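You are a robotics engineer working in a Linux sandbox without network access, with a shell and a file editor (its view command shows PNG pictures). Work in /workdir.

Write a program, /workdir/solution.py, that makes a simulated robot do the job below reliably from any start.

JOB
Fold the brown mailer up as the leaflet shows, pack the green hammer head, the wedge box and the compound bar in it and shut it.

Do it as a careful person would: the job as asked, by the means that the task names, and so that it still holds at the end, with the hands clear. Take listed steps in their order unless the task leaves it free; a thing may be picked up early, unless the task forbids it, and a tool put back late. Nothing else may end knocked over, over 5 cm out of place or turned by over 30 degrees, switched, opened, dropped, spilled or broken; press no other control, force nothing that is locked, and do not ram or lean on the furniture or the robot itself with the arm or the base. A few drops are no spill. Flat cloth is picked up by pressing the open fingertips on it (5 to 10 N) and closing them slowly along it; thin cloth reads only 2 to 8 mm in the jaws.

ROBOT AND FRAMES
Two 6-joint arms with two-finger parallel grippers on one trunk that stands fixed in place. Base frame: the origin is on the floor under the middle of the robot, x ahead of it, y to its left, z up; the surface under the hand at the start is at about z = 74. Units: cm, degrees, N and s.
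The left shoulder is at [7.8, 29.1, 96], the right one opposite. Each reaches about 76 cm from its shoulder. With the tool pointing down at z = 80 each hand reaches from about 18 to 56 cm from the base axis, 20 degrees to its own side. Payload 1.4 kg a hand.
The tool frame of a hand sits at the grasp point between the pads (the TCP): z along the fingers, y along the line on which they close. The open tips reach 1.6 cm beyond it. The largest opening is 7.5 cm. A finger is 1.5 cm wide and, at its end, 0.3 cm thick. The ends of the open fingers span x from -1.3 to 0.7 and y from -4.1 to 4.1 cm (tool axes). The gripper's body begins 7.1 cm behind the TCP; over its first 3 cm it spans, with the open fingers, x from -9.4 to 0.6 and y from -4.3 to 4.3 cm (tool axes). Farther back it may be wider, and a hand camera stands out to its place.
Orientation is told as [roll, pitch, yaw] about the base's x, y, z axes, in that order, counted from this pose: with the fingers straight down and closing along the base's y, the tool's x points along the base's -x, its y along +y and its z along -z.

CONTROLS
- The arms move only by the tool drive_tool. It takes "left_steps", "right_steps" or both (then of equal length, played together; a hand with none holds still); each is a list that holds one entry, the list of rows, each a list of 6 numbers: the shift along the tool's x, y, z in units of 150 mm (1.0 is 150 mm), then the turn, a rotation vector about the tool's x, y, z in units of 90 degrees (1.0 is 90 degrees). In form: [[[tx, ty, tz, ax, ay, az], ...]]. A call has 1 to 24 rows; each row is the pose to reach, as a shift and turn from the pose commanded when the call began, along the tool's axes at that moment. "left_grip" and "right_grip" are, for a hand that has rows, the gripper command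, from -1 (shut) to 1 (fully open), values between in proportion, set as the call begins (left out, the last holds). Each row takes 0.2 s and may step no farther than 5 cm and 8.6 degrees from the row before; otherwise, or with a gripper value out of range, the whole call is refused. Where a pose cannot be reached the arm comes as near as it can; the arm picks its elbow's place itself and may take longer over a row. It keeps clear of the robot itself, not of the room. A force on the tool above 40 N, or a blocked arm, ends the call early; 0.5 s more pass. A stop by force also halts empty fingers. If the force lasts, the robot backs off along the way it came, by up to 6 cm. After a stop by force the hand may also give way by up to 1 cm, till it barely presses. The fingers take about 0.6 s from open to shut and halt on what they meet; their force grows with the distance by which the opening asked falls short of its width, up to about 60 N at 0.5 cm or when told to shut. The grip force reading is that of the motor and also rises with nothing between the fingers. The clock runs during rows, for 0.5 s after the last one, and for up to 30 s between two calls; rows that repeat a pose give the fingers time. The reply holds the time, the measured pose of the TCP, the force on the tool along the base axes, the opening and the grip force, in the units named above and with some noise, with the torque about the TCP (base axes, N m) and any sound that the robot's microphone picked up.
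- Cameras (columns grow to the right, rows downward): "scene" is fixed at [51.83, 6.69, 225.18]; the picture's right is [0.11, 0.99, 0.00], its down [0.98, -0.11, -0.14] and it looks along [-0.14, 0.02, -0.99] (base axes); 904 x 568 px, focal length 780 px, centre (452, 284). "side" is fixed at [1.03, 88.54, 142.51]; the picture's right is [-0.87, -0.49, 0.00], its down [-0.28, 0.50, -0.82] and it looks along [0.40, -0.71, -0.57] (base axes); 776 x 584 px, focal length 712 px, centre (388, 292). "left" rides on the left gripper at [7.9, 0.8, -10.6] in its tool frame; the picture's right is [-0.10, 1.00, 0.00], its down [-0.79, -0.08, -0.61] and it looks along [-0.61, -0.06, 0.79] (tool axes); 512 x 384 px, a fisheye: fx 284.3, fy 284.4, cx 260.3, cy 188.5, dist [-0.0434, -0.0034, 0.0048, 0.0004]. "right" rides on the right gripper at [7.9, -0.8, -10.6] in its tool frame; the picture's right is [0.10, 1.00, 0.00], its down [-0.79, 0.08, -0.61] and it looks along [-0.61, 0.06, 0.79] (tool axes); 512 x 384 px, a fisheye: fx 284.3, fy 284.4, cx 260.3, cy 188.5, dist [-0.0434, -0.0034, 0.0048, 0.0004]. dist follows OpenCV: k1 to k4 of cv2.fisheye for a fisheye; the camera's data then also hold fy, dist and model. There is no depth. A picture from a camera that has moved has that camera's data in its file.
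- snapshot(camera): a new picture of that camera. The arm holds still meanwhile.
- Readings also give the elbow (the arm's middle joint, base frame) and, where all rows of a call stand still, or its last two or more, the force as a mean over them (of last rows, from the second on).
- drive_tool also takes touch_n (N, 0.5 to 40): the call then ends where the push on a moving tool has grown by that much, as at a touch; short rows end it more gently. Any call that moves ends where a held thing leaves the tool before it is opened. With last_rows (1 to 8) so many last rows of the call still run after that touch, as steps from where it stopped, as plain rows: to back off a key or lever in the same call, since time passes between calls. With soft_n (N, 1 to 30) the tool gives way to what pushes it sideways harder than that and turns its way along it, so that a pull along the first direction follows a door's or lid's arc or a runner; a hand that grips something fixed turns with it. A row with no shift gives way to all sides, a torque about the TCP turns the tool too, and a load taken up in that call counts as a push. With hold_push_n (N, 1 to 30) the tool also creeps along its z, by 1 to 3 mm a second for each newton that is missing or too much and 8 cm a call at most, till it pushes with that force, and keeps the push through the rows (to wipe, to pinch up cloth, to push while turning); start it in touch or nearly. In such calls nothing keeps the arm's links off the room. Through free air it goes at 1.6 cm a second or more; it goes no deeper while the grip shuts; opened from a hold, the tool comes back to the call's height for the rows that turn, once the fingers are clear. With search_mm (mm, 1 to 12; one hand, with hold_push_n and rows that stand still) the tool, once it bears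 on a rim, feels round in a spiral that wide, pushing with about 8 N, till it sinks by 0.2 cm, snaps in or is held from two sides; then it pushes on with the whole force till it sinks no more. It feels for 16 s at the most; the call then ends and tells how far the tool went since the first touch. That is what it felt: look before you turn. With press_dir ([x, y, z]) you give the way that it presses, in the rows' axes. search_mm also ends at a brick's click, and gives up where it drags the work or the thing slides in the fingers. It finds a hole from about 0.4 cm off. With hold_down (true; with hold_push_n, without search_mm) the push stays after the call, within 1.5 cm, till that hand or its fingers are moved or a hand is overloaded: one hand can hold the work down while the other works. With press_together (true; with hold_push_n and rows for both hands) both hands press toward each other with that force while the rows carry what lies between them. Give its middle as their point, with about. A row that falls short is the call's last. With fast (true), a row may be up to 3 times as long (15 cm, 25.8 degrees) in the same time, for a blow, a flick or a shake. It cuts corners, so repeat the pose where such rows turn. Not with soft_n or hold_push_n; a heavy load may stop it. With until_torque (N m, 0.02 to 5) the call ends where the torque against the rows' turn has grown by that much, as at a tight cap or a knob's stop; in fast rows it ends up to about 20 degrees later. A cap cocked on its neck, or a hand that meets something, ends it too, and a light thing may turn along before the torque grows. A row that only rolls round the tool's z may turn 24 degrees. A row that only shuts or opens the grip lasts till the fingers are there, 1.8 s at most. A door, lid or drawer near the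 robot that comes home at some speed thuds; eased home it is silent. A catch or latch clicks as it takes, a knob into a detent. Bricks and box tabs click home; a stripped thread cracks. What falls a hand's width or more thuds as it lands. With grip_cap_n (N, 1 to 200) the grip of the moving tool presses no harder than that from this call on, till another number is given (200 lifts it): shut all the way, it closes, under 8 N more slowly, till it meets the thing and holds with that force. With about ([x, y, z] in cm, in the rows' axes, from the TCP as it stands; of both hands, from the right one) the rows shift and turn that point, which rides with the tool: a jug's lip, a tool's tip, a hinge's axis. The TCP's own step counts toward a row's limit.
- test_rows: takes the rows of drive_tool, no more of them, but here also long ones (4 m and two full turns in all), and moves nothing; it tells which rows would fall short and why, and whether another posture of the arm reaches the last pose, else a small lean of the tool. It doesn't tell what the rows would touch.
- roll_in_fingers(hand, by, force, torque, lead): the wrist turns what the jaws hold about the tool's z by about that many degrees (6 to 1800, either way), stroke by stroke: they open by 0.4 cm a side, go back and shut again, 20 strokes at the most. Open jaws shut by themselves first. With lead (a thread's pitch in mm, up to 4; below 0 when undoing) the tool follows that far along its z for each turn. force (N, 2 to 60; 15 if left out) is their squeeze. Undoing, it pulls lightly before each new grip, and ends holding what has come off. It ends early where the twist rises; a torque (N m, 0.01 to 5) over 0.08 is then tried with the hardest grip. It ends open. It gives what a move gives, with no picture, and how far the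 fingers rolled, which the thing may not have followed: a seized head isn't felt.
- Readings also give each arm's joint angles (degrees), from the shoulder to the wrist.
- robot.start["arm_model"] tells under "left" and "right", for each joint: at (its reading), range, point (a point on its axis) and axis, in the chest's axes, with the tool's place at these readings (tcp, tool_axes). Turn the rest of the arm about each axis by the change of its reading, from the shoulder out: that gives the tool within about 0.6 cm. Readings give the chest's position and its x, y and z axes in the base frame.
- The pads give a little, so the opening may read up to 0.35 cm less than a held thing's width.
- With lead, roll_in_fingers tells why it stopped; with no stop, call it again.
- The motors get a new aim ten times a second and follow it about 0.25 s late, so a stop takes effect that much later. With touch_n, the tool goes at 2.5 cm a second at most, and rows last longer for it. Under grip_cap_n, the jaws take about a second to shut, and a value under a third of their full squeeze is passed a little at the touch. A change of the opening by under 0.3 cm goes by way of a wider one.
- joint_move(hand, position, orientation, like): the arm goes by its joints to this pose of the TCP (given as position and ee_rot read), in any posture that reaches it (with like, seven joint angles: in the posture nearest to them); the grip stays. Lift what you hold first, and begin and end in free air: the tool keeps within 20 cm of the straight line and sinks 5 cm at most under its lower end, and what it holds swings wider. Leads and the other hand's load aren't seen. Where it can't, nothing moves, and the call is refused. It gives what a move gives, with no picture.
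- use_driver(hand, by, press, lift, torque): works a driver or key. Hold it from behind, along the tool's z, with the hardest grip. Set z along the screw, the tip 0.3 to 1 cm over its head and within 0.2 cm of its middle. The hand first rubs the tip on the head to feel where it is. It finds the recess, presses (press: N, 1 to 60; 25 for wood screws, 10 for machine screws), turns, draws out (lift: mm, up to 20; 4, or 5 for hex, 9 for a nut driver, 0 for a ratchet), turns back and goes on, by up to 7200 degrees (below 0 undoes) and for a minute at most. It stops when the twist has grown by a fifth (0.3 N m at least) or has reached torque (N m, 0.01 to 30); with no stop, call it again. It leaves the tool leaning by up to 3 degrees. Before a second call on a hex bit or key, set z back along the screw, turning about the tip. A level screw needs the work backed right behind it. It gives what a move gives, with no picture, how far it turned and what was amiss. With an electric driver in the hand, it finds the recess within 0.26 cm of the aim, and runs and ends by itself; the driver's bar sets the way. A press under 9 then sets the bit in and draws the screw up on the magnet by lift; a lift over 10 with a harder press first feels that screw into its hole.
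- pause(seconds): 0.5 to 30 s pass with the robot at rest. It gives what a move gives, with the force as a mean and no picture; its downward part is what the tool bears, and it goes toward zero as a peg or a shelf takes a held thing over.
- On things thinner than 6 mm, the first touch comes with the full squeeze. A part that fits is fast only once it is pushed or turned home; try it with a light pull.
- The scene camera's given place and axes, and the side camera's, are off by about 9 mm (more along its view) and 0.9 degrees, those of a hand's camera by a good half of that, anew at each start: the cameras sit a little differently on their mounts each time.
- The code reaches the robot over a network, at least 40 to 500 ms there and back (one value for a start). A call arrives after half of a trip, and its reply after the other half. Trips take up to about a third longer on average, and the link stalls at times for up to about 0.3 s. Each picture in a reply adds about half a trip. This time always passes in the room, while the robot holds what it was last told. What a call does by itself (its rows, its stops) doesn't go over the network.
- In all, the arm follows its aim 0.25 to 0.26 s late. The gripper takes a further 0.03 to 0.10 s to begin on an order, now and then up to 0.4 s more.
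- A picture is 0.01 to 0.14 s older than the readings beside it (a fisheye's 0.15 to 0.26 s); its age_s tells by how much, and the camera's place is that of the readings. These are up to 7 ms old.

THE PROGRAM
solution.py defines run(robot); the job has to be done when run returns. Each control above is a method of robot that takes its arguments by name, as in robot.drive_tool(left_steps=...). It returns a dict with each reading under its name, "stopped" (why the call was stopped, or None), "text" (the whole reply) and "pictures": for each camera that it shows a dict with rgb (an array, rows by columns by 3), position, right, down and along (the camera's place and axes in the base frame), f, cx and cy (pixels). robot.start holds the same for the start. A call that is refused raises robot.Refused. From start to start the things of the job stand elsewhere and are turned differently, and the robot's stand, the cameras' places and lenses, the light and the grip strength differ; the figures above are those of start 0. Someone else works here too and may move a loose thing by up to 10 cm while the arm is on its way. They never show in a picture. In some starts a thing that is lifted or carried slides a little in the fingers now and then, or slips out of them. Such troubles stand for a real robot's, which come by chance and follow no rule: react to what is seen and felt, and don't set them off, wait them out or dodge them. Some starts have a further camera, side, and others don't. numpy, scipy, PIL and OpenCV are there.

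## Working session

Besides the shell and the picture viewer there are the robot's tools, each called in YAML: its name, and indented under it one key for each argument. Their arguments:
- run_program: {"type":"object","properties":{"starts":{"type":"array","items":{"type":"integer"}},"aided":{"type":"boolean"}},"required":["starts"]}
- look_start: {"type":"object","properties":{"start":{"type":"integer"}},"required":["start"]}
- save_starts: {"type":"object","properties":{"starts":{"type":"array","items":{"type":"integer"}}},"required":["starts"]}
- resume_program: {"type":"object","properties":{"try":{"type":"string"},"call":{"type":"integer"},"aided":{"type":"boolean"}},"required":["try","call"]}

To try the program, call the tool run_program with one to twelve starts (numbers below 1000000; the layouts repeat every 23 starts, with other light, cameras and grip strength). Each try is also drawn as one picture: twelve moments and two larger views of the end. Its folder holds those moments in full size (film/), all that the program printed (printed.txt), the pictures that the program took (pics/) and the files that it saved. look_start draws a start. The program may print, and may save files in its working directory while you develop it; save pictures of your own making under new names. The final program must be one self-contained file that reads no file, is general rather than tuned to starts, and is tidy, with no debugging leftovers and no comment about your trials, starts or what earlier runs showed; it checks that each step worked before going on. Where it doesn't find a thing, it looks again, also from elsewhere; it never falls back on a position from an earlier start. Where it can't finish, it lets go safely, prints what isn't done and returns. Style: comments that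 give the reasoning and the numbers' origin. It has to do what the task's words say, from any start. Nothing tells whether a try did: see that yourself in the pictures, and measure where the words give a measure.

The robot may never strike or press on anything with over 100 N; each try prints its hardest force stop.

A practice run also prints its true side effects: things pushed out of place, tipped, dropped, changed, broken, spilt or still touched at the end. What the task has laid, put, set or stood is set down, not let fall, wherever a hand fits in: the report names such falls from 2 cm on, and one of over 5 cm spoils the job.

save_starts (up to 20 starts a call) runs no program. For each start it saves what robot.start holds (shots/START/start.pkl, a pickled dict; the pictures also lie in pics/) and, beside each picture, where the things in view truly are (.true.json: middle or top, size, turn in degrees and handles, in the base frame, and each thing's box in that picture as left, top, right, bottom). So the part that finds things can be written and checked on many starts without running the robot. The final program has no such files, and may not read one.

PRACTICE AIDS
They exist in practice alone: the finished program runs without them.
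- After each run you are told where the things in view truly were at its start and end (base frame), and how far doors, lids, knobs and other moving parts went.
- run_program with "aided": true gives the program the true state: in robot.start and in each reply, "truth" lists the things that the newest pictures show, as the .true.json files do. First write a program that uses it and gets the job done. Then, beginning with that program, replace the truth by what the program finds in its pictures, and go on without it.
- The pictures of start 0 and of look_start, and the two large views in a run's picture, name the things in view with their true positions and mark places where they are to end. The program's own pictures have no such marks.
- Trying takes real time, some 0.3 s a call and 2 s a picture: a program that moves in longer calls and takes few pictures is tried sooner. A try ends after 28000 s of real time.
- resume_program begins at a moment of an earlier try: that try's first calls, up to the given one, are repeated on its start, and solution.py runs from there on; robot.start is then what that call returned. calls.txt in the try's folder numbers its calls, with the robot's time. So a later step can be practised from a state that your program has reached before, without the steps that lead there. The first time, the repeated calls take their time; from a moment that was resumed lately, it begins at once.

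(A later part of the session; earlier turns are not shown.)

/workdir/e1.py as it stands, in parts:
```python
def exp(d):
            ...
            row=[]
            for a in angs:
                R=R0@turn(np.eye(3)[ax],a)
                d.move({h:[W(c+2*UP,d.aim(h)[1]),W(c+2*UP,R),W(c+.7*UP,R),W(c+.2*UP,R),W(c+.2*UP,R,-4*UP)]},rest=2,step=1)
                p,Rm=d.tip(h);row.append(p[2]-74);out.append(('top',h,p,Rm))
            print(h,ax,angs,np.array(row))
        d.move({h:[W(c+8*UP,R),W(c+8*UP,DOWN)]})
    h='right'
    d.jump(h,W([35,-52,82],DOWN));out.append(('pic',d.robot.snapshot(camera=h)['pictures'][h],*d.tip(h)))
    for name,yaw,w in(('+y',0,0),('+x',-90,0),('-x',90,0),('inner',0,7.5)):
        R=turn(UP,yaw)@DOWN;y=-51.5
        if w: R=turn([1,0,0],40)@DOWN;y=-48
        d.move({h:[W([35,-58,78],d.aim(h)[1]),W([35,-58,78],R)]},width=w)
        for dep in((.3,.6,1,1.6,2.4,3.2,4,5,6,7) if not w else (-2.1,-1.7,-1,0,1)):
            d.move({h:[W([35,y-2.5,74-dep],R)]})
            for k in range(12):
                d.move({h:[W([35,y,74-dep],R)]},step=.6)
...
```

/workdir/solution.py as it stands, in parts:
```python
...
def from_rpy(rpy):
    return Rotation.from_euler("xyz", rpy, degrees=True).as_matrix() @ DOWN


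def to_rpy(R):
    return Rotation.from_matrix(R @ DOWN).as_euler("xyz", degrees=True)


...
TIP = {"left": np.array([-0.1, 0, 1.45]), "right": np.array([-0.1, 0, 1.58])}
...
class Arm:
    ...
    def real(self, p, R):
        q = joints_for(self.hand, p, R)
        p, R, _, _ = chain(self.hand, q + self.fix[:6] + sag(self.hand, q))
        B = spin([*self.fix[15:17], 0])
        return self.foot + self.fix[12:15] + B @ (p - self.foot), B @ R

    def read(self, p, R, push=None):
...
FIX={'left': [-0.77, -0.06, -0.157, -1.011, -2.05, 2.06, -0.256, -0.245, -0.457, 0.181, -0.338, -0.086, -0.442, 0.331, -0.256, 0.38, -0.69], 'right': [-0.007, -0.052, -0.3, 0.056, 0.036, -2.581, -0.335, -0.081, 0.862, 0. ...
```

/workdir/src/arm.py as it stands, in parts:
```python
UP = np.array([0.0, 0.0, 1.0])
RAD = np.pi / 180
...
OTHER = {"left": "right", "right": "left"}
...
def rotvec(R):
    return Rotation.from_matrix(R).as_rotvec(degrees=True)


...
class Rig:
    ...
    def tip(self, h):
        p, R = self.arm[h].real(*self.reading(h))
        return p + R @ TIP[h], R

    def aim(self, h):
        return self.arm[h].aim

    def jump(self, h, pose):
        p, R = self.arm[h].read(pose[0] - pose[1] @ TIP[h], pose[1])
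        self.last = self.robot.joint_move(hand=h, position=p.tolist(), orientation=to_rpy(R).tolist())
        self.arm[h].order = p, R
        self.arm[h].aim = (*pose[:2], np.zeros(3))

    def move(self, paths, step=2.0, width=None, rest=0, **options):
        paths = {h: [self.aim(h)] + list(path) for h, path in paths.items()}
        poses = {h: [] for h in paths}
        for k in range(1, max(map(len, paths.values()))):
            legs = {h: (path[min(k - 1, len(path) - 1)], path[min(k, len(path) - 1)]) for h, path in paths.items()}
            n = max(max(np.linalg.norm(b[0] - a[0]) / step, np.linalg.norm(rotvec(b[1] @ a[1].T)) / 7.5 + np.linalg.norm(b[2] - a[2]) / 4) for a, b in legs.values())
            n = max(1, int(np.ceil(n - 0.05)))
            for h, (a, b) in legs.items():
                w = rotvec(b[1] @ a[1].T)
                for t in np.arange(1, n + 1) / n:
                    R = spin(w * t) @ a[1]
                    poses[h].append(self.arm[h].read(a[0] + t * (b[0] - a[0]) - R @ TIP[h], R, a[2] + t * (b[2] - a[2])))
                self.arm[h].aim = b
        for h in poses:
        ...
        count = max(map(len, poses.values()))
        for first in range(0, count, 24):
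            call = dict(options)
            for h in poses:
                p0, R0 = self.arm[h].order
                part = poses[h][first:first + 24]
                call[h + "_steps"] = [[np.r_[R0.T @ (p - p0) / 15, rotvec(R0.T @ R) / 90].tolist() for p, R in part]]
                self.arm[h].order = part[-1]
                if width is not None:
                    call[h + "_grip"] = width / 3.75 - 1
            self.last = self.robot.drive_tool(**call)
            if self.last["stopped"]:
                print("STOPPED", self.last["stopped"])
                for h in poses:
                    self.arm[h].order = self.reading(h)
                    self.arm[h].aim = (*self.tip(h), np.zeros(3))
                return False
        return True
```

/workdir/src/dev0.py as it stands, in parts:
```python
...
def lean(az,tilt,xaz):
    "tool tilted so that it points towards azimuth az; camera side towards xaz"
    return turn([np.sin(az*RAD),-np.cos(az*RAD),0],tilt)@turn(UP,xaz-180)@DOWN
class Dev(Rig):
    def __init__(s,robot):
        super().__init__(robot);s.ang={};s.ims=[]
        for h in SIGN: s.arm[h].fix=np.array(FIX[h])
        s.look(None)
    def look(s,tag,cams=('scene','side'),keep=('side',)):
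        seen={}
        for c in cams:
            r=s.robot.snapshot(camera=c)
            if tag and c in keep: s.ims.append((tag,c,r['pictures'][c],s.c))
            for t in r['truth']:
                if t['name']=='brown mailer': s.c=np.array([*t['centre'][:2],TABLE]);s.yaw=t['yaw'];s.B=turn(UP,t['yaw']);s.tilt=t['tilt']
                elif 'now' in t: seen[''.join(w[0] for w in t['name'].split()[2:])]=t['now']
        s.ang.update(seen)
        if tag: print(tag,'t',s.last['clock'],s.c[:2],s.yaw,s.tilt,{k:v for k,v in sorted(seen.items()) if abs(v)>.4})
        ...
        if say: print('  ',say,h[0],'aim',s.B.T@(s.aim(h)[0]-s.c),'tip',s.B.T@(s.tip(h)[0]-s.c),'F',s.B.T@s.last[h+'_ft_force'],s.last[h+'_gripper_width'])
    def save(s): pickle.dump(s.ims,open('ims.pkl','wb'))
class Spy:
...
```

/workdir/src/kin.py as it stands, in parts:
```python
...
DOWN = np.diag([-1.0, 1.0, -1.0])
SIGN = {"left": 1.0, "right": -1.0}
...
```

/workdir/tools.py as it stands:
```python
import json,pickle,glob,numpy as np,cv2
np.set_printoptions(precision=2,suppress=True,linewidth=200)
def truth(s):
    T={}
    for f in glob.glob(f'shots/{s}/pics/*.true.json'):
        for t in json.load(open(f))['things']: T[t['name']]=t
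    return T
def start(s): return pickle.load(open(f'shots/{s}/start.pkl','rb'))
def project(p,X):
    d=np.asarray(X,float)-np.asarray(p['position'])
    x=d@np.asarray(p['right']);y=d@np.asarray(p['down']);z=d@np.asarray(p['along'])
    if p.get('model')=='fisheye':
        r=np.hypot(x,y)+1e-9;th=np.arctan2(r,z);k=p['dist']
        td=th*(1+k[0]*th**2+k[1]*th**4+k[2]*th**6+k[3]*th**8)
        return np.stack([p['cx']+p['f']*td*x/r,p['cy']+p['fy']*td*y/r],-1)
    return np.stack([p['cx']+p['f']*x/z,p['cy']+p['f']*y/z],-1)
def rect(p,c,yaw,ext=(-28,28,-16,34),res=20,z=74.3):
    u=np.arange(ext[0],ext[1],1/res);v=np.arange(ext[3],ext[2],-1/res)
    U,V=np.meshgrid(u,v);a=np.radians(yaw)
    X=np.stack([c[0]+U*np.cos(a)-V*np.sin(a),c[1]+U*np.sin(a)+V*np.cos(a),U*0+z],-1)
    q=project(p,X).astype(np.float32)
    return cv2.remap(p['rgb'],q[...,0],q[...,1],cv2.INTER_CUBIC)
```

View /workdir/runs/012_start7/film.png

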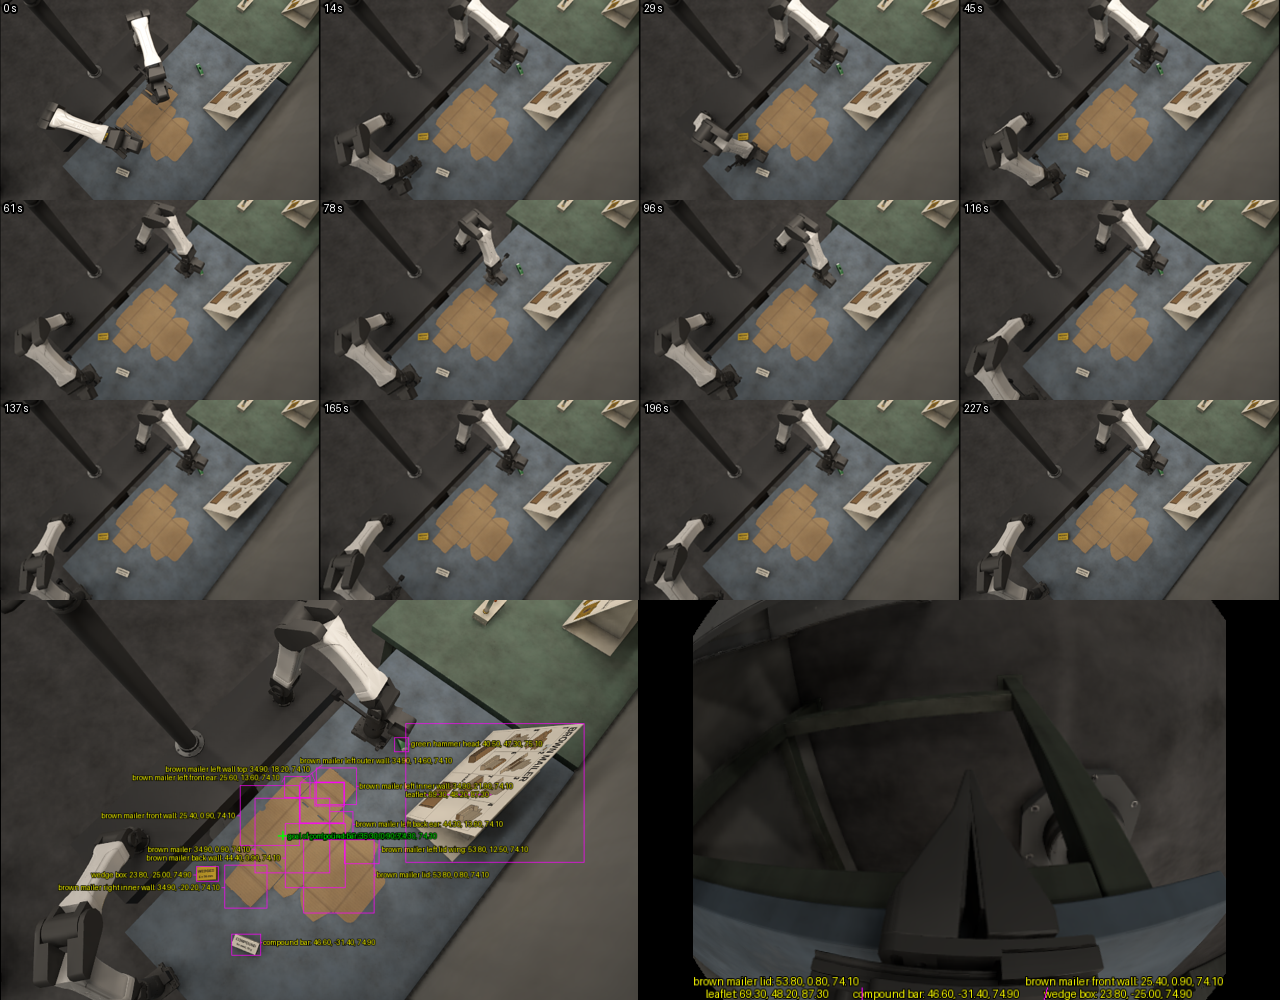

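```bash
cd /workdir && cat > t.py <<'E'
from tools import *
exec(open('runs/012_start7/solution.py').read())
L=pickle.load(open('runs/012_start7/log.pkl','rb'))
a=Arm('right');a.fix=np.array(FIX['right'])
on=False
for n,kw,r in L:
    if n=='snapshot' and kw['camera']=='right': on=True;continue
    if on and 'right_position' in r:
        p,R=a.real(np.array(r['right_position']),from_rpy(r['right_ee_rot']))
        if r['right_ft_force'][1]<-1.2 or 'short' in r['text']: print(r['clock'],p+R@TIP['right'],to_rpy(R),r['right_ft_force'],r['right_gripper_width'],'SHORT' if 'short' in r['text'] else '')
E
python3 t.py
```

```text
120.4 [ 34.86 -53.27  73.58] [-3.04 -0.14  0.07] [2.5, -7.7, -2.0] 0.01 
123.0 [ 34.76 -53.49  73.26] [-0.73  0.25 -0.03] [0.4, -2.8, -0.2] 0.01 
123.8 [ 34.73 -53.36  73.31] [-1.62  0.39 -0.03] [0.8, -5.1, -3.9] 0.01 
126.5 [ 34.74 -53.55  72.83] [-0.52  0.44 -0.03] [0.3, -1.7, -0.1] 0.01 
127.3 [ 34.74 -53.49  72.82] [-1.43  0.28 -0.03] [0.4, -4.2, -1.4] 0.01 
129.9 [ 34.8  -53.66  72.21] [-0.52  0.44 -0.03] [1.2, -2.7, 0.4] 0.01 
130.7 [ 34.79 -53.61  72.24] [-1.43  0.18 -0.03] [-0.2, -3.2, -2.1] 0.01 
133.4 [ 34.72 -53.85  71.37] [-0.52  0.44 -0.13] [1.2, -3.3, 0.5] 0.01 
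134.2 [ 34.83 -53.79  71.52] [-1.34 -0.12 -0.03] [3.3, -4.2, -1.6] 0.01 
136.8 [ 34.77 -54.09  70.78] [-0.72  0.25 -0.23] [0.4, -2.7, -0.9] 0.01 
137.7 [ 34.82 -54.09  70.82] [-1.73  0.1  -0.03] [1.4, -4.2, 1.8] 0.01 
140.3 [ 34.73 -54.42  69.94] [-0.61  0.35 -0.23] [0.8, -2.3, 1.7] 0.01 
141.1 [ 34.8  -54.4   70.04] [-1.73  0.1  -0.03] [-0.5, -4.2, -0.4] 0.01 
143.8 [ 34.81 -54.86  68.97] [-0.92  0.06 -0.23] [0.1, -3.0, 0.2] 0.01 
144.6 [ 34.89 -54.87  69.1 ] [-2.04 -0.28 -0.03] [0.1, -3.9, -1.3] 0.01 
147.2 [ 34.78 -55.3   67.93] [-0.92  0.06 -0.23] [0.1, -2.5, -0.7] 0.01 
148.1 [ 34.88 -55.36  68.02] [-1.93 -0.19 -0.03] [1.8, -6.5, -1.1] 0.01 
150.7 [ 34.65 -55.64  66.84] [-0.5   0.44 -0.13] [-0.1, -3.0, -0.1] 0.01 
151.5 [ 34.74 -55.7   66.86] [-1.53 -0.21 -0.03] [1.0, -5.2, 0.1] 0.01 
155.7 [ 34.99 -57.9   77.88] [ -0.2    0.26 -89.92] [3.4, -3.2, -1.0] 0.01 
157.0 [ 34.86 -54.04  73.59] [ -0.09   0.01 -90.13] [1.0, -2.2, -0.3] 0.01 
158.6 [ 34.86 -53.76  73.69] [  0.03  -3.69 -90.84] [2.5, -7.5, -1.9] 0.01 
161.4 [ 34.69 -53.93  73.14] [ -0.61  -0.47 -90.13] [0.3, -2.3, -0.9] 0.01 
162.2 [ 34.68 -53.89  73.14] [ -0.45  -1.18 -90.33] [-0.5, -3.2, 0.0] 0.01 
164.8 [ 34.67 -53.97  72.88] [ -0.71  -0.47 -90.13] [2.2, -3.2, -1.1] 0.01 
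165.7 [ 34.69 -53.87  72.87] [ -0.34  -1.08 -90.33] [0.2, -3.9, 0.3] 0.01 
166.6 [ 34.69 -53.85  72.9 ] [ -0.3   -2.28 -90.54] [1.0, -6.4, -3.2] 0.01 
169.2 [ 34.66 -53.93  72.19] [ -0.71  -0.47 -90.03] [-0.2, -1.9, -1.4] 0.01 
170.0 [ 34.69 -53.9   72.21] [ -0.45  -1.28 -90.33] [0.3, -3.6, 0.4] 0.01 
172.6 [ 34.71 -53.93  71.42] [ -0.61  -0.47 -90.13] [-0.3, -1.8, 0.1] 0.01 
173.4 [ 34.72 -53.92  71.45] [ -0.15  -1.29 -90.33] [-0.1, -2.6, -0.7] 0.01 
176.1 [ 34.72 -53.98  70.58] [ -0.61  -0.57 -90.03] [1.5, -2.6, -1.2] 0.01 
176.9 [ 34.73 -53.95  70.59] [ -0.24  -1.19 -90.33] [-0.3, -3.4, -0.5] 0.01 
179.5 [ 34.61 -53.99  69.88] [ -0.61  -0.47 -90.03] [0.7, -3.0, -2.0] 0.01 
180.3 [ 34.63 -53.96  69.88] [ -0.23  -0.99 -90.23] [-0.3, -3.0, -1.0] 0.01 
183.0 [ 34.63 -53.97  68.94] [ -0.7   -0.37 -90.13] [0.3, -1.8, -2.0] 0.01 
183.8 [ 34.71 -53.98  69.02] [ -0.05  -1.3  -90.23] [0.5, -4.9, -1.1] 0.01 
186.5 [ 34.64 -53.98  67.86] [ -0.7   -0.37 -90.03] [0.2, -3.1, -0.7] 0.01 
187.3 [ 34.71 -54.    67.91] [ -0.04  -1.1  -90.23] [1.3, -5.0, -3.8] 0.01 
190.7 [ 34.77 -54.03  66.86] [ -0.03  -1.   -90.23] [-1.3, -3.6, 0.4] 0.01 
196.1 [ 34.9  -57.98  77.91] [ 0.28 -0.1  44.57] [3.6, -3.3, -1.5] 0.01 
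197.9 [ 35.11 -57.7   77.96] [ 0.27 -0.32 81.38] [0.7, -0.2, -0.5] 0.01 SHORT
201.0 [ 35.77 -53.61  73.87] [-0.36  3.74 80.16] [-0.4, -6.3, -2.2] 0.01 
203.8 [ 35.54 -54.1   73.47] [ 0.33  1.31 80.97] [-0.6, -2.9, 0.2] 0.01 
204.7 [ 35.62 -53.97  73.58] [ 0.07  2.32 80.76] [-0.5, -4.0, -0.1] 0.01 
207.3 [ 35.53 -54.44  73.14] [ 0.02  1.22 81.07] [0.4, -2.3, -1.0] 0.01 
208.1 [ 35.59 -54.34  73.21] [-0.02  2.32 80.76] [-0.4, -3.6, -0.6] 0.01 
210.8 [ 35.46 -55.01  72.55] [ 0.04  1.52 80.97] [0.0, -2.3, 0.0] 0.01 
213.5 [ 35.34 -55.76  71.83] [-0.05  1.71 80.97] [0.9, -3.4, 0.6] 0.01 
216.1 [ 35.37 -56.46  71.14] [-0.05  1.71 81.07] [1.4, -2.9, 0.2] 0.01 
218.8 [ 35.21 -57.26  70.35] [-0.25  1.61 80.97] [1.0, -4.1, 0.9] 0.01 
219.8 [ 35.13 -58.43  69.5 ] [ 0.22  0.78 80.97] [-1.3, 1.5, 0.7] 0.01 SHORT
221.4 [ 35.28 -58.07  69.8 ] [-0.65  3.51 80.26] [-0.5, -5.9, 1.7] 0.01 
222.4 [ 35.35 -59.12  68.93] [-0.05  1.38 80.87] [-0.8, -0.6, 0.2] 0.01 SHORT
224.0 [ 35.68 -58.73  69.47] [-1.31  4.23 79.96] [-1.3, -5.6, 3.0] 0.01 
226.6 [ 35.82 -59.74  68.9 ] [-1.9   4.35 79.86] [-1.1, -5.9, 4.8] 0.01 
```

```bash
cd /workdir && cat > t.py <<'E'
from tools import *
o=[]
for s in range(23):
    T=truth(s);S=start(s);l=T.get('leaflet')
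    print(s,T['brown mailer']['centre'][:2],T['brown mailer']['yaw'],l and (l['centre'][:2],l['size'],l['yaw']),[T[k]['centre'][:2] if k in T else None for k in('green hammer head','wedge box','compound bar')])
    im=rect(S['pictures']['scene'],(0,0),-90,ext=(-70,70,0,100),res=2.2,z=74)
    im=(255*np.clip(im/np.percentile(im,99),0,1)**.7).astype(np.uint8)
    f=lambda x,y:(int((70-y)*2.2),int((100-x)*2.2))
    half=[(10,-12.85),(15.75,-11),(15.75,-6.3),(24.3,-5.6),(24.3,5.6),(15.75,6.3),(15.75,11),(10,13),(15,18.3),(15,22.2),(8.75,24.5),(8.75,31)]
    P=[f(37+v,-u) for u,v in half]+[f(37+v,u) for u,v in half[::-1]]
    cv2.polylines(im,[np.array(P)],True,(255,0,0),1)
    cv2.putText(im,str(s),(4,16),0,.55,(255,255,0),1);o.append(im)
o.append(o[0]*0)
cv2.imwrite('v/a.png',np.vstack([np.hstack(o[i:i+4]) for i in range(0,24,4)])[...,::-1])
E
python3 t.py
```

```text
0 [31.3, 12.7] -129.0 None [[29.9, 43.0], [34.5, -12.6], [36.4, -35.3]]
1 [46.7, -17.4] -21.0 None [[33.3, 12.6], [31.7, -34.7], [39.8, -48.7]]
2 [44.7, 27.4] 124.0 None [[39.2, 56.4], [36.9, -20.6], [56.5, -10.0]]
3 [33.0, 6.6] -100.0 None [[24.3, 43.4], [27.6, -23.9], [45.8, -16.4]]
4 [25.6, -7.2] -104.0 None [[42.4, 20.8], [30.0, -42.2], [48.1, -35.9]]
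5 [45.3, 14.6] -117.0 None [[33.3, 42.4], [43.5, -29.6], [45.0, -20.7]]
6 [41.8, -0.3] -93.0 None [[30.8, 34.7], [40.8, -37.6], [51.2, -18.5]]
7 [34.9, 0.9] -90.0 None [[40.5, 47.3], [23.8, -25.0], [46.6, -31.4]]
8 [42.8, 3.6] -136.0 None [[56.0, 27.2], [30.7, -32.1], [49.9, -27.4]]
9 [47.6, 5.2] 4.0 None [[49.3, 45.9], [44.2, -36.3], [34.7, -33.2]]
10 [45.4, -4.0] -86.0 None [[52.4, 30.5], [43.5, -36.4], [70.1, -34.7]]
11 [40.1, -2.9] -60.0 None [[54.1, 44.7], [33.2, -22.1], [62.1, -19.1]]
12 [36.8, 13.2] 79.0 None [[41.1, 40.8], [52.0, -25.3], [39.1, -31.3]]
13 [38.8, -6.9] -86.0 None [[44.2, 27.2], [50.4, -40.8], [60.4, -31.4]]
14 [32.9, 4.4] -115.0 None [[46.6, 39.5], [31.4, -31.2], [42.0, -30.1]]
15 [30.0, 9.9] -63.0 None [[22.6, 37.2], [47.5, -20.8], [34.4, -19.1]]
16 [36.6, -7.8] -101.0 None [[31.5, 29.5], [47.1, -33.7], [34.7, -41.2]]
17 [34.5, -1.3] -21.0 None [[47.1, 42.5], [35.2, -25.3], [26.0, -23.5]]
18 [37.3, -3.6] -98.0 None [[37.7, 41.1], [49.4, -35.2], [31.2, -35.1]]
19 [42.3, 14.7] -99.0 None [[51.3, 56.0], [46.0, -28.4], [35.8, -15.5]]
20 [45.3, 4.7] -4.0 None [[29.6, 45.5], [39.9, -21.1], [45.9, -30.2]]
21 [47.2, -12.1] 21.0 None [[53.4, 37.0], [38.0, -47.9], [46.5, -30.5]]
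22 [32.6, 18.2] -125.0 None [[46.8, 49.6], [27.3, -20.2], [56.7, -9.2]]
```

View /workdir/v/a.png

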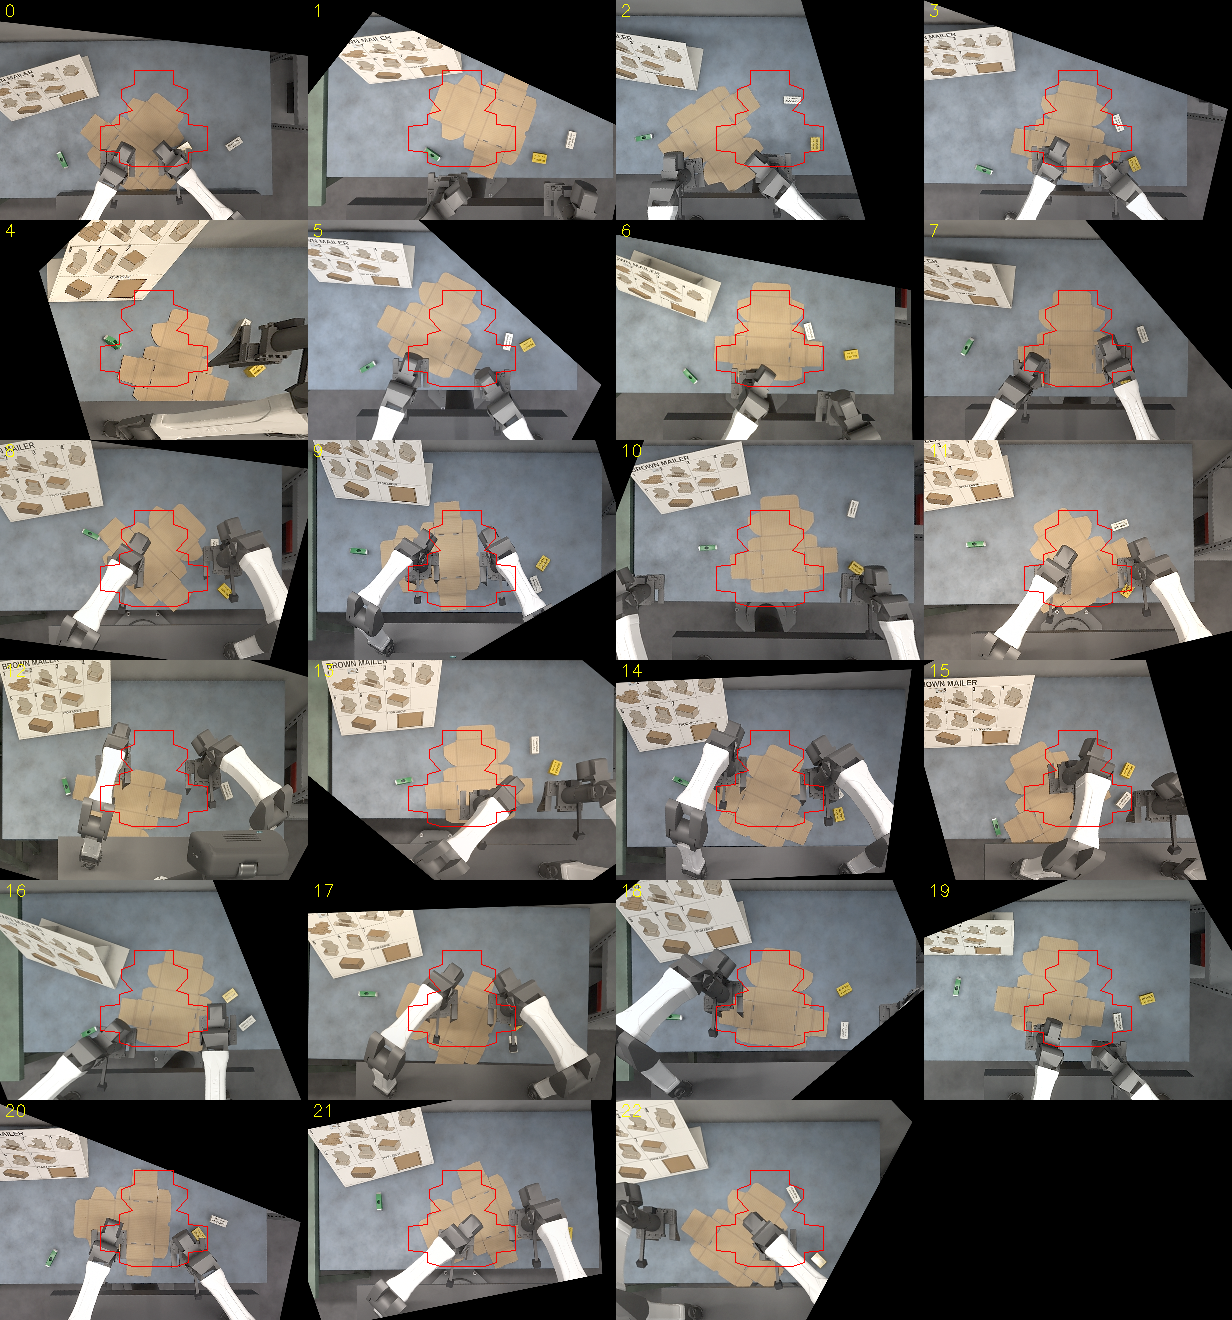

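```bash
cd /workdir && cat > mk0.py <<'E'
import pickle,numpy as np,sys
from tools import start
Z=pickle.load(open('cal4.pkl','rb'))
ALL={}
for s in (6,7,18):
  fix={}
  for h in('left','right'):
    z=Z['runs/004_start%d'%s,h];f=np.r_[z[:6]*2,z[6:12]/2,z[12:17]]
    f[1:5]+=(z[17:21]*[.2,.2,1,1]-[.04,.04,.3,.3])*[8,5,.4,0];f[3]+=.06
    fix[h]=f.round(3).tolist()
  fix['cam']=list(map(float,start(s)['pictures']['scene']['position']));ALL[s]=fix
open('solution.py','w').write(''.join(open(f).read() for f in['src/kin.py','src/arm.py','src/dev0.py']+sys.argv[1:])+'\nFIXES=%r\n'%ALL)
E
python3 - <<'E'
s=open('/workdir/src/dev0.py').read()
s=s.replace("""        for h in SIGN: s.arm[h].fix=np.array(FIX[h])
""","""        c=robot.snapshot(camera='scene')['pictures']['scene']['position']
        s.n=min(FIXES,key=lambda n:np.linalg.norm(np.array(FIXES[n]['cam'])-c))
        for h in SIGN: s.arm[h].fix=np.array(FIXES[s.n][h]);s.arm[h].aim=(*s.tip(h),np.zeros(3))
""")
s=s.replace("""    def save(s)""","""    def say(s,tag,*hs):
        for h in hs: print('  ',tag,h[0],'aim',s.B.T@(s.aim(h)[0]-s.c),'tip',s.B.T@(s.tip(h)[0]-s.c),'dR',s.B.T@rotvec(s.tip(h)[1]@s.aim(h)[1].T),'F',s.B.T@s.last[h+'_ft_force'],s.last[h+'_gripper_width'])
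    def save(s)""")
open('/workdir/src/dev0.py','w').write(s)
s=open('/workdir/src/arm.py').read()
s=s.replace("n = max(max(np.linalg.norm(b[0] - a[0]) / step, np.linalg.norm(rotvec(b[1] @ a[1].T)) / 7.5 + np.linalg.norm(b[2] - a[2]) / 4) for a, b in legs.values())","n = max(max(np.linalg.norm(b[0] - a[0]) / step, np.linalg.norm(rotvec(b[1] @ a[1].T)) / 7.5 + np.linalg.norm(b[2] - a[2]) / 6) for a, b in legs.values())")
s=s.replace("""                if width is not None:
                    call[h + "_grip"] = width / 3.75 - 1""","""                w = width.get(h) if isinstance(width, dict) else width
                if w is not None:
                    call[h + "_grip"] = w / 3.75 - 1""")
s=s.replace("""            if self.last["stopped"]:""","""            if self.last["stopped"] or "out of reach" in self.last["text"]:""")
open('/workdir/src/arm.py','w').write(s)
E
cat > e1.py <<'E'
A=lambda *a:np.array(a,float)
Z=np.zeros(3)
def lift(d,h,hinge,out,r,xaz,hold,push=8,tang=2.5,to=55,n=5,w=4,tilt=10,press=4):
    "hinge: point on hinge line; out: unit horizontal; r: radius of edge"
    g=OTHER[h];out=A(*out);hinge=A(*hinge)
    R=lean(np.degrees(np.arctan2(-out[1],-out[0])),tilt,xaz)
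    y=R[:,1]*np.sign(R[:,1]@out)*w/2
    P=lambda p,F=Z:d.P(p-y,R,F)
    e=hinge+out*r
    d.move({h:[P(e+out*1.2+3*UP),P(e+out*1.2+.3*UP),P(e+out*1.2,-press*UP)]},width=w,step=1.5)
    d.say('down',h)
    H=lambda F:d.P(hold[0],hold[1],hold[2]+F)
    d.move({h:[P(e,-press*UP-2*out),P(e,-press*UP-(push+1)*out)],g:[H(Z),H(out*push*.5)]},step=1)
    d.say('push',h,g)
    path=[]
    for a in np.linspace(0,to,n+1)[1:]*RAD:
        rad=out*np.cos(a)+UP*np.sin(a);t=UP*np.cos(a)-out*np.sin(a)
        path.append(P(hinge+rad*r,-push*rad+tang*t))
    d.move({h:path},step=4)
    d.say('up',h);d.look('up')
    d.move({h:[P(hinge+rad*r+out*1.5+UP)],g:[H(Z)]})
    d.look('let')
def wall(d,a,r=2.5,u=3):
    return d.P(A(u,-6.15-r*np.cos(a*RAD),.14+r*np.sin(a*RAD)),lean(90,90-a,0))
def exp(d):
    L,Rt='left','right'
    Rh=lean(0,30,180);ph=A(2,2,.3)
    d.jump(Rt,(A(26,-35,96),DOWN));d.jump(L,d.P(ph+6*UP,Rh));d.jump(Rt,d.P(A(4,-12,6),lean(90,10,0)))
    d.move({L:[d.P(ph+UP,Rh),d.P(ph,Rh),d.P(ph,Rh,-15*UP)]},width=3)
    hold=(ph,Rh,-15*UP)
    for push in {6:(6,9,12),7:(9,12,6),18:(12,9,6)}[d.n]:
        lift(d,Rt,(3.5,-6.15,0),(0,-1,0),6.7,0,hold,push=push)
        if d.ang['fw']>20:break
    d.move({L:[d.P(ph,Rh),d.P(ph+A(-14,0,8),Rh)]},step=3)
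    if d.ang['fw']>20:
        for to,t in ((70,0),(90,0),(105,0),(105,0),(105,10),(120,0),(80,0),(60,0),(110,0)):
            a=max(60,d.ang['fw'])
            d.move({Rt:[wall(d,a)]},width=4);d.move({Rt:[]},width=0,rest=3)
            d.move({Rt:[wall(d,b) for b in np.linspace(a,to,8)]});d.say('fold',Rt)
            if t: d.robot.pause(seconds=t)
            d.look('at%d'%to,keep=())
            d.move({Rt:[wall(d,to-np.sign(to-a)*12 if to>60 else 65)]},width=5,rest=3);d.look('rest')
        d.robot.pause(seconds=20);d.look('later')
E
python3 mk0.py e1.py
```

```text
(no output)
```

run_program:
  starts: [6,7,18]
  aided: true

```text
start 6: the program ran to its end; ended at 30 s after 32 calls; force stops 0; side effects: none; picture: runs/013_start6/film.png
truly, at the start (base frame, cm): brown mailer middle [41.8, -0.3, 74.1], turned -93.0 degrees; green hammer head middle [30.8, 34.7, 75.1], turned -45.0 degrees; brown mailer inside top [42.2, -0.3, 74.3], turned -93.0 degrees; wedge box middle [40.8, -37.6, 74.9], turned 99.0 degrees; compound bar middle [51.2, -18.5, 74.9], turned -165.0 degrees; brown mailer left front ear middle [33.0, 12.8, 74.1], turned to -0.0 degrees (shut 90.0, open 0.0); brown mailer front wall middle [32.3, 0.1, 74.1], turned to 0.0 degrees (shut 90.0, open 0.0); brown mailer left outer wall middle [42.4, 13.4, 74.1], turned to 0.0 degrees (shut 90.0, open 0.0); brown mailer left wall top middle [42.6, 17.0, 74.1], turned to 0.0 degrees (shut 90.0, open 0.0); brown mailer left inner wall middle [42.7, 20.7, 74.1], turned to 0.0 degrees (shut 90.0, open 0.0); brown mailer right front ear middle [31.8, -12.6, 74.1], turned to -0.0 degrees (shut 90.0, open 0.0); brown mailer left back ear middle [51.7, 12.0, 74.1], turned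 to 0.0 degrees (shut 90.0, open 0.0); brown mailer back wall middle [51.3, -0.8, 74.1], turned to -0.0 degrees (shut 90.0, open 0.0); brown mailer right wall top middle [41.0, -17.7, 74.1], turned to 0.0 degrees (shut 90.0, open 0.0); brown mailer right inner wall middle [40.8, -21.3, 74.1], turned to 0.0 degrees (shut 90.0, open 0.0); brown mailer right outer wall middle [41.2, -14.0, 74.1], turned to 0.0 degrees (shut 90.0, open 0.0)
truly, at the end (base frame, cm): brown mailer middle [41.7, -0.3, 74.1], turned -93.0 degrees; green hammer head middle [30.8, 34.7, 75.1], turned -45.0 degrees; brown mailer inside top [42.1, -0.3, 74.3], turned -93.0 degrees; wedge box middle [40.8, -37.6, 74.9], turned 99.0 degrees; compound bar middle [51.2, -18.5, 74.9], turned -165.0 degrees; brown mailer front wall middle [32.3, 0.1, 74.2], turned to 0.0 degrees (shut 90.0, open 0.0); brown mailer left outer wall middle [42.4, 13.4, 74.2], turned to 0.0 degrees (shut 90.0, open 0.0); brown mailer right front ear middle [31.8, -12.6, 74.2], turned to 0.0 degrees (shut 90.0, open 0.0); brown mailer left wall top middle [42.5, 17.0, 74.2], turned to -0.0 degrees (shut 90.0, open 0.0); brown mailer left back ear middle [51.7, 12.0, 74.2], turned to 0.0 degrees (shut 90.0, open 0.0); brown mailer left inner wall middle [42.7, 20.7, 74.2], turned to -0.0 degrees (shut 90.0, open 0.0); brown mailer left front ear middle [33.0, 12.8, 74.2], turned to 0.0 degrees (shut 90.0, open 0.0); brown mailer right outer wall middle [41.1, -14.0, 74.2], turned to 0.0 degrees (shut 90.0, open 0.0); brown mailer back wall middle [51.2, -0.8, 74.2], turned to 0.0 degrees (shut 90.0, open 0.0); brown mailer right wall top middle [40.9, -17.7, 74.2], turned to -0.0 degrees (shut 90.0, open 0.0); brown mailer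 left lid wing middle [61.2, 10.5, 74.2], turned to -0.0 degrees (shut 90.0, open 0.0)
truly, parts that move: brown mailer left front ear turns from 90 (shut) to 0 (open) degrees: -0 at the start, -0 to -0 on the way, 0 at the end; brown mailer front wall turns from 90 (shut) to 0 (open) degrees: 0 at the start, 0 to 0 on the way, 0 at the end; brown mailer left outer wall turns from 90 (shut) to 0 (open) degrees: 0 at the start, 0 to 0 on the way, 0 at the end; brown mailer left wall top turns from 90 (shut) to 0 (open) degrees: 0 at the start, 0 to 0 on the way, -0 at the end; brown mailer left inner wall turns from 90 (shut) to 0 (open) degrees: 0 at the start, 0 to 0 on the way, -0 at the end; brown mailer right front ear turns from 90 (shut) to 0 (open) degrees: -0 at the start, -0 to -0 on the way, 0 at the end; brown mailer left back ear turns from 90 (shut) to 0 (open) degrees: 0 at the start, 0 to 0 on the way, 0 at the end; brown mailer back wall turns from 90 (shut) to 0 (open) degrees: -0 at the start, -0 to -0 on the way, 0 at the end
0. 0. 0.] F [ 0.84 -2.66  3.9 ] 4.0
   push l aim [1.85 2.07 0.32] tip [1.85 2.07 0.32] dR [0. 0. 0.] F [-0.38 -0.42 13.4 ] 3.03
   >> right hand out of reach, approached as far as the arm can: row 1 (row 1: the arm would meet the other arm; short by 3.0 cm and 6.0 degrees)
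STOPPED None
   up r aim [  3.59 -11.34   0.31] tip [  3.59 -11.34   0.31] dR [0. 0. 0.] F [ 0.43 -2.48  2.8 ] 4.0
up t 18.7 [41.8 -0.4] -93.0 0 {}
   >> left hand out of reach, approached as far as the arm can: row 1 (row 1: the arm would meet the other arm; short by 1.2 cm and 2.0 degrees)
   >> right hand out of reach, approached as far as the arm can: row 1 (row 1: the arm would meet the other arm; short by 0.8 cm and 0.0 degrees)
   >> stopped in row 1 (left hand): the arm was blocked (hand on something outside); the commanded pose is now the measured one
STOPPED stopped in row 1 (left hand): the arm was blocked (hand on something outside); the commanded pose is now the measured one
let t 20.4 [41.8 -0.4] -93.0 0 {}
   down r aim [  3.5  -12.08   0.35] tip [  3.36 -12.13   0.31] dR [-0.16  0.36  0.07] F [ 1.11 -0.24  7.4 ] 3.99
   >> left hand out of reach, approached as far as the arm can: row 3 (row 3: the arm would meet the other arm; short by 1.1 cm and 2.0 degrees)
   >> right hand out of reach, approached as far as the arm can: row 3 (row 3: the arm would meet the other arm; short by 0.5 cm and 0.0 degrees)
STOPPED None
   push r aim [  3.48 -11.76   0.32] tip [  3.48 -11.76   0.32] dR [0. 0. 0.] F [ 1.39 -3.63  3.9 ] 4.03
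   push l aim [1.96 2.17 0.23] tip [1.96 2.17 0.23] dR [0. 0. 0.] F [-0.6   0.07 14.9 ] 3.03
   >> right hand out of reach, approached as far as the arm can: row 1 (row 1: the arm would meet the other arm; short by 2.7 cm and 5.0 degrees)
STOPPED None
   up r aim [  3.49 -11.77   0.32] tip [  3.49 -11.77   0.32] dR [0. 0. 0.] F [ 0.51 -4.08  4.8 ] 4.03
up t 25.4 [41.8 -0.4] -93.0 0 {}
   >> left hand out of reach, approached as far as the arm can: row 1 (row 1: the arm would meet the other arm; short by 1.3 cm and 2.0 degrees)
   >> right hand out of reach, approached as far as the arm can: row 1 (row 1: the arm would meet the other arm; short by 1.0 cm and 0.0 degrees)
   >> stopped in row 1 (left hand): the arm was blocked (hand on something outside); the commanded pose is now the measured one
STOPPED stopped in row 1 (left hand): the arm was blocked (hand on something outside); the commanded pose is now the measured one
let t 27.0 [41.8 -0.4] -93.0 0 {}

start 7: the program crashed; ended at 3 s after 6 calls; force stops 0; side effects: none; picture: runs/013_start7/film.png
truly, at the start (base frame, cm): brown mailer middle [34.9, 0.9, 74.1], turned -90.0 degrees; green hammer head middle [40.5, 47.3, 75.1], turned -118.0 degrees; brown mailer inside top [35.3, 0.9, 74.3], turned -90.0 degrees; wedge box middle [23.8, -25.0, 74.9], turned 45.0 degrees; compound bar middle [46.6, -31.4, 74.9], turned 21.0 degrees; brown mailer right wall top middle [34.9, -16.5, 74.1], turned to 0.0 degrees (shut 90.0, open 0.0); brown mailer right outer wall middle [34.9, -12.8, 74.1], turned to 0.0 degrees (shut 90.0, open 0.0); brown mailer right inner wall middle [34.9, -20.2, 74.1], turned to 0.0 degrees (shut 90.0, open 0.0); brown mailer left outer wall middle [34.9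, 14.6, 74.1], turned to 0.0 degrees (shut 90.0, open 0.0); brown mailer left front ear middle [25.6, 13.6, 74.1], turned to -0.0 degrees (shut 90.0, open 0.0); brown mailer left wall top middle [34.9, 18.2, 74.1], turned to 0.0 degrees (shut 90.0, open 0.0); brown mailer right back ear middle [44.3, -11.9, 74.1], turned to 0.0 degrees (shut 90.0, open 0.0); brown mailer left inner wall middle [34.9, 21.9, 74.1], turned to 0.0 degrees (shut 90.0, open 0.0); brown mailer right front ear middle [25.5, -11.9, 74.1], turned to -0.0 degrees (shut 90.0, open 0.0); brown mailer front wall middle [25.4, 0.9, 74.1], turned to 0.0 degrees (shut 90.0, open 0.0); brown mailer left back ear middle [44.3, 13.6, 74.1], turned to 0.0 degrees (shut 90.0, open 0.0)
truly, at the end (base frame, cm): brown mailer middle [34.9, 0.9, 74.1], turned -90.0 degrees; green hammer head middle [40.5, 47.3, 75.1], turned -118.0 degrees; brown mailer inside top [35.3, 0.9, 74.3], turned -90.0 degrees; wedge box middle [23.8, -25.0, 74.9], turned 45.0 degrees; compound bar middle [46.6, -31.4, 74.9], turned 21.0 degrees; brown mailer back wall middle [44.4, 0.9, 74.1], turned to -0.0 degrees (shut 90.0, open 0.0); brown mailer front wall middle [25.4, 0.9, 74.1], turned to 0.0 degrees (shut 90.0, open 0.0); brown mailer right outer wall middle [34.9, -12.8, 74.1], turned to 0.0 degrees (shut 90.0, open 0.0); brown mailer right back ear middle [44.3, -11.9, 74.1], turned to 0.0 degrees (shut 90.0, open 0.0); brown mailer left outer wall middle [34.9, 14.6, 74.1], turned to 0.0 degrees (shut 90.0, open 0.0); brown mailer left back ear middle [44.3, 13.6, 74.1], turned to 0.0 degrees (shut 90.0, open 0.0); brown mailer right front ear middle [25.5, -11.9, 74.1], turned to -0.0 degrees (shut 90.0, open 0.0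); brown mailer right wall top middle [34.9, -16.5, 74.1], turned to 0.0 degrees (shut 90.0, open 0.0); brown mailer lid middle [53.8, 0.8, 74.1], turned to -0.0 degrees (shut 90.0, open 0.0); brown mailer left front ear middle [25.6, 13.6, 74.1], turned to -0.0 degrees (shut 90.0, open 0.0); brown mailer left wall top middle [34.9, 18.2, 74.1], turned to 0.0 degrees (shut 90.0, open 0.0)
truly, parts that move: brown mailer right wall top turns from 90 (shut) to 0 (open) degrees: 0 at the start, 0 to 0 on the way, 0 at the end; brown mailer right outer wall turns from 90 (shut) to 0 (open) degrees: 0 at the start, 0 to 0 on the way, 0 at the end; brown mailer right inner wall turns from 90 (shut) to 0 (open) degrees: 0 at the start, 0 to 0 on the way, 0 at the end; brown mailer left outer wall turns from 90 (shut) to 0 (open) degrees: 0 at the start, 0 to 0 on the way, 0 at the end; brown mailer left front ear turns from 90 (shut) to 0 (open) degrees: -0 at the start, -0 to -0 on the way, -0 at the end; brown mailer left wall top turns from 90 (shut) to 0 (open) degrees: 0 at the start, 0 to 0 on the way, 0 at the end; brown mailer right back ear turns from 90 (shut) to 0 (open) degrees: 0 at the start, 0 to 0 on the way, 0 at the end; brown mailer left inner wall turns from 90 (shut) to 0 (open) degrees: 0 at the start, 0 to 0 on the way, 0 at the end
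Traceback (most recent call last):
  File "solution.py", line 233, in run
    try: exp(d)
         ~~~^^^
  File "solution.py", line 262, in exp
    d.jump(Rt,(A(26,-35,96),DOWN));d.jump(L,d.P(ph+6*UP,Rh));d.jump(Rt,d.P(A(4,-12,6),lean(90,10,0)))
                                                             ~~~~~~^^^^^^^^^^^^^^^^^^^^^^^^^^^^^^^^^^
  File "solution.py", line 151, in jump
    self.last = self.robot.joint_move(hand=h, position=p.tolist(), orientation=to_rpy(R).tolist())
                ~~~~~~~~~~~~~~~~~~~~~^^^^^^^^^^^^^^^^^^^^^^^^^^^^^^^^^^^^^^^^^^^^^^^^^^^^^^^^^^^^^
  File "solution.py", line 225, in f
    r=getattr(s.r,name)(**kw)
Refused: it found no way there; nothing moved

start 18: the program ran to its end; ended at 33 s after 32 calls; force stops 1, the hardest at 40 N; side effects: none; picture: runs/013_start18/film.png
truly, at the start (base frame, cm): brown mailer middle [37.3, -3.6, 74.1], turned -98.0 degrees; green hammer head middle [37.7, 41.1, 75.1], turned 177.0 degrees; brown mailer inside top [37.7, -3.7, 74.3], turned -98.0 degrees; wedge box middle [49.4, -35.2, 74.9], turned -61.0 degrees; compound bar middle [31.2, -35.1, 74.9], turned -4.0 degrees; brown mailer left front ear middle [29.7, 10.3, 74.1], turned to -0.0 degrees (shut 90.0, open 0.0); brown mailer left outer wall middle [39.1, 10.0, 74.1], turned to 0.0 degrees (shut 90.0, open 0.0); brown mailer left wall top middle [39.6, 13.6, 74.1], turned to 0.0 degrees (shut 90.0, open 0.0); brown mailer front wall middle [27.9, -2.3, 74.1], turned to 0.0 degrees (shut 90.0, open 0.0); brown mailer left inner wall middle [40.1, 17.2, 74.1], turned to 0.0 degrees (shut 90.0, open 0.0); brown mailer left back ear middle [48.3, 7.8, 74.1], turned to 0.0 degrees (shut 90.0, open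 0.0); brown mailer back wall middle [46.7, -4.9, 74.1], turned to -0.0 degrees (shut 90.0, open 0.0); brown mailer right front ear middle [26.3, -15.0, 74.1], turned to -0.0 degrees (shut 90.0, open 0.0); brown mailer right outer wall middle [35.4, -17.2, 74.1], turned to 0.0 degrees (shut 90.0, open 0.0); brown mailer left lid wing middle [57.6, 5.4, 74.1], turned to 0.0 degrees (shut 90.0, open 0.0); brown mailer lid middle [56.0, -6.2, 74.1], turned to -0.0 degrees (shut 90.0, open 0.0)
truly, at the end (base frame, cm): brown mailer middle [36.3, 3.3, 74.2], turned -100.0 degrees; green hammer head middle [37.7, 41.1, 75.1], turned 177.0 degrees; brown mailer inside top [36.6, 3.2, 74.3], turned -100.0 degrees; wedge box middle [49.4, -35.2, 74.9], turned -61.0 degrees; compound bar middle [31.2, -35.1, 74.9], turned -4.0 degrees; brown mailer right front ear middle [24.7, -7.6, 74.2], turned to 0.1 degrees (shut 90.0, open 0.0); brown mailer left outer wall middle [38.7, 16.7, 74.2], turned to 0.0 degrees (shut 90.0, open 0.0); brown mailer right outer wall middle [33.8, -10.2, 74.2], turned to 0.0 degrees (shut 90.0, open 0.0); brown mailer right wall top middle [33.1, -13.8, 74.2], turned to -0.0 degrees (shut 90.0, open 0.0); brown mailer left wall top middle [39.4, 20.4, 74.2], turned to -0.0 degrees (shut 90.0, open 0.0); brown mailer front wall middle [26.9, 5.0, 74.2], turned to 0.5 degrees (shut 90.0, open 0.0); brown mailer left front ear middle [29.3, 17.5, 74.2], turned to 0.2 degrees (shut 90.0, open 0.0); brown mailer left back ear middle [47.8, 14.1, 74.2], turned to 0.2 degrees (shut 90.0, open 0.0); brown mailer right inner wall middle [32.5, -17.4, 74.2], turned to -0.0 degrees (shut 90.0, open 0.0); brown mailer left inner wall middle [40.0, 23.9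, 74.2], turned to -0.0 degrees (shut 90.0, open 0.0); brown mailer back wall middle [45.6, 1.5, 74.2], turned to -0.0 degrees (shut 90.0, open 0.0)
truly, parts that move: brown mailer left front ear turns from 90 (shut) to 0 (open) degrees: -0 at the start, -0 to 0.2 on the way, 0.2 at the end; brown mailer left outer wall turns from 90 (shut) to 0 (open) degrees: 0 at the start, 0 to 0.1 on the way, 0 at the end; brown mailer left wall top turns from 90 (shut) to 0 (open) degrees: 0 at the start, 0 to 0 on the way, -0 at the end; brown mailer front wall turns from 90 (shut) to 0 (open) degrees: 0 at the start, 0 to 5.3 on the way, 0.5 at the end; brown mailer left inner wall turns from 90 (shut) to 0 (open) degrees: 0 at the start, 0 to 0 on the way, -0 at the end; brown mailer left back ear turns from 90 (shut) to 0 (open) degrees: 0 at the start, 0 to 0.2 on the way, 0.2 at the end; brown mailer back wall turns from 90 (shut) to 0 (open) degrees: -0 at the start, -0 to -0 on the way, -0 at the end; brown mailer right front ear turns from 90 (shut) to 0 (open) degrees: -0 at the start, -0 to 0.1 on the way, 0.1 at the end
ar as the arm can: row 5 (row 5: the arm would meet the other arm; short by 1.0 cm and 2.0 degrees)
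   >> right hand out of reach, approached as far as the arm can: row 5 (row 5: the arm would meet the other arm; short by 1.4 cm and 3.0 degrees)
STOPPED None
   push r aim [  3.55 -10.33   0.41] tip [  3.55 -10.33   0.41] dR [0. 0. 0.] F [ 0.81 -6.45  4.  ] 4.03
   push l aim [ 1.72  1.4  -0.  ] tip [ 1.72  1.4  -0.  ] dR [0. 0. 0.] F [-0.97  1.88 18.1 ] 2.95
   >> right hand out of reach, approached as far as the arm can: row 1 (row 1: the arm would meet the other arm; short by 2.3 cm and 4.0 degrees)
STOPPED None
   up r aim [  3.55 -10.34   0.41] tip [  3.55 -10.34   0.41] dR [0. 0. 0.] F [ 0.8  -7.16  3.2 ] 4.03
up t 20.1 [37.5 -3.7] -98.0 0 {}
   >> left hand out of reach, approached as far as the arm can: row 1 (row 1: the arm would meet the other arm; short by 1.1 cm and 2.0 degrees)
   >> right hand out of reach, approached as far as the arm can: row 1 (row 1: the arm would meet the other arm; short by 0.9 cm and 0.0 degrees)
   >> stopped in row 1 (left hand): the arm was blocked (hand on something outside); the commanded pose is now the measured one
STOPPED stopped in row 1 (left hand): the arm was blocked (hand on something outside); the commanded pose is now the measured one
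let t 21.9 [37.5 -3.8] -98.0 0 {}
   >> stopped in row 6 (right hand): the force on the tool passed its limit at 40 N (the readings are from after the stop); the commanded pose is now the measured one
STOPPED stopped in row 6 (right hand): the force on the tool passed its limit at 40 N (the readings are from after the stop); the commanded pose is now the measured one
   down r aim [  3.49 -11.87   0.43] tip [  3.49 -11.87   0.43] dR [0. 0. 0.] F [ 0.61 -0.02  2.4 ] 4.01
   push r aim [  3.5  -10.88   0.35] tip [  3.29 -10.32   0.45] dR [ 0.85  0.33 -0.29] F [-2.93 -2.84  1.7 ] 4.04
   push l aim [2.  2.  0.3] tip [1.76 1.51 0.03] dR [-0.58  0.59  0.03] F [-0.04  2.42 16.2 ] 2.94
   >> right hand out of reach, approached as far as the arm can: row 1 (row 1: the arm would meet the other arm; short by 0.6 cm and 0.0 degrees)
STOPPED None
   up r aim [  3.29 -10.28   1.16] tip [  3.29 -10.28   1.16] dR [0. 0. 0.] F [-4.01 -3.09 -3.7 ] 4.0
up t 27.6 [37.6 -3.8] -98.0 0 {'fw': 0.6}
   >> right hand out of reach, approached as far as the arm can: row 1 (row 1: the arm would meet the other arm; short by 2.1 cm and 0.0 degrees)
STOPPED None
let t 29.4 [37.6 -3.8] -98.0 0 {'fw': 0.6}
```

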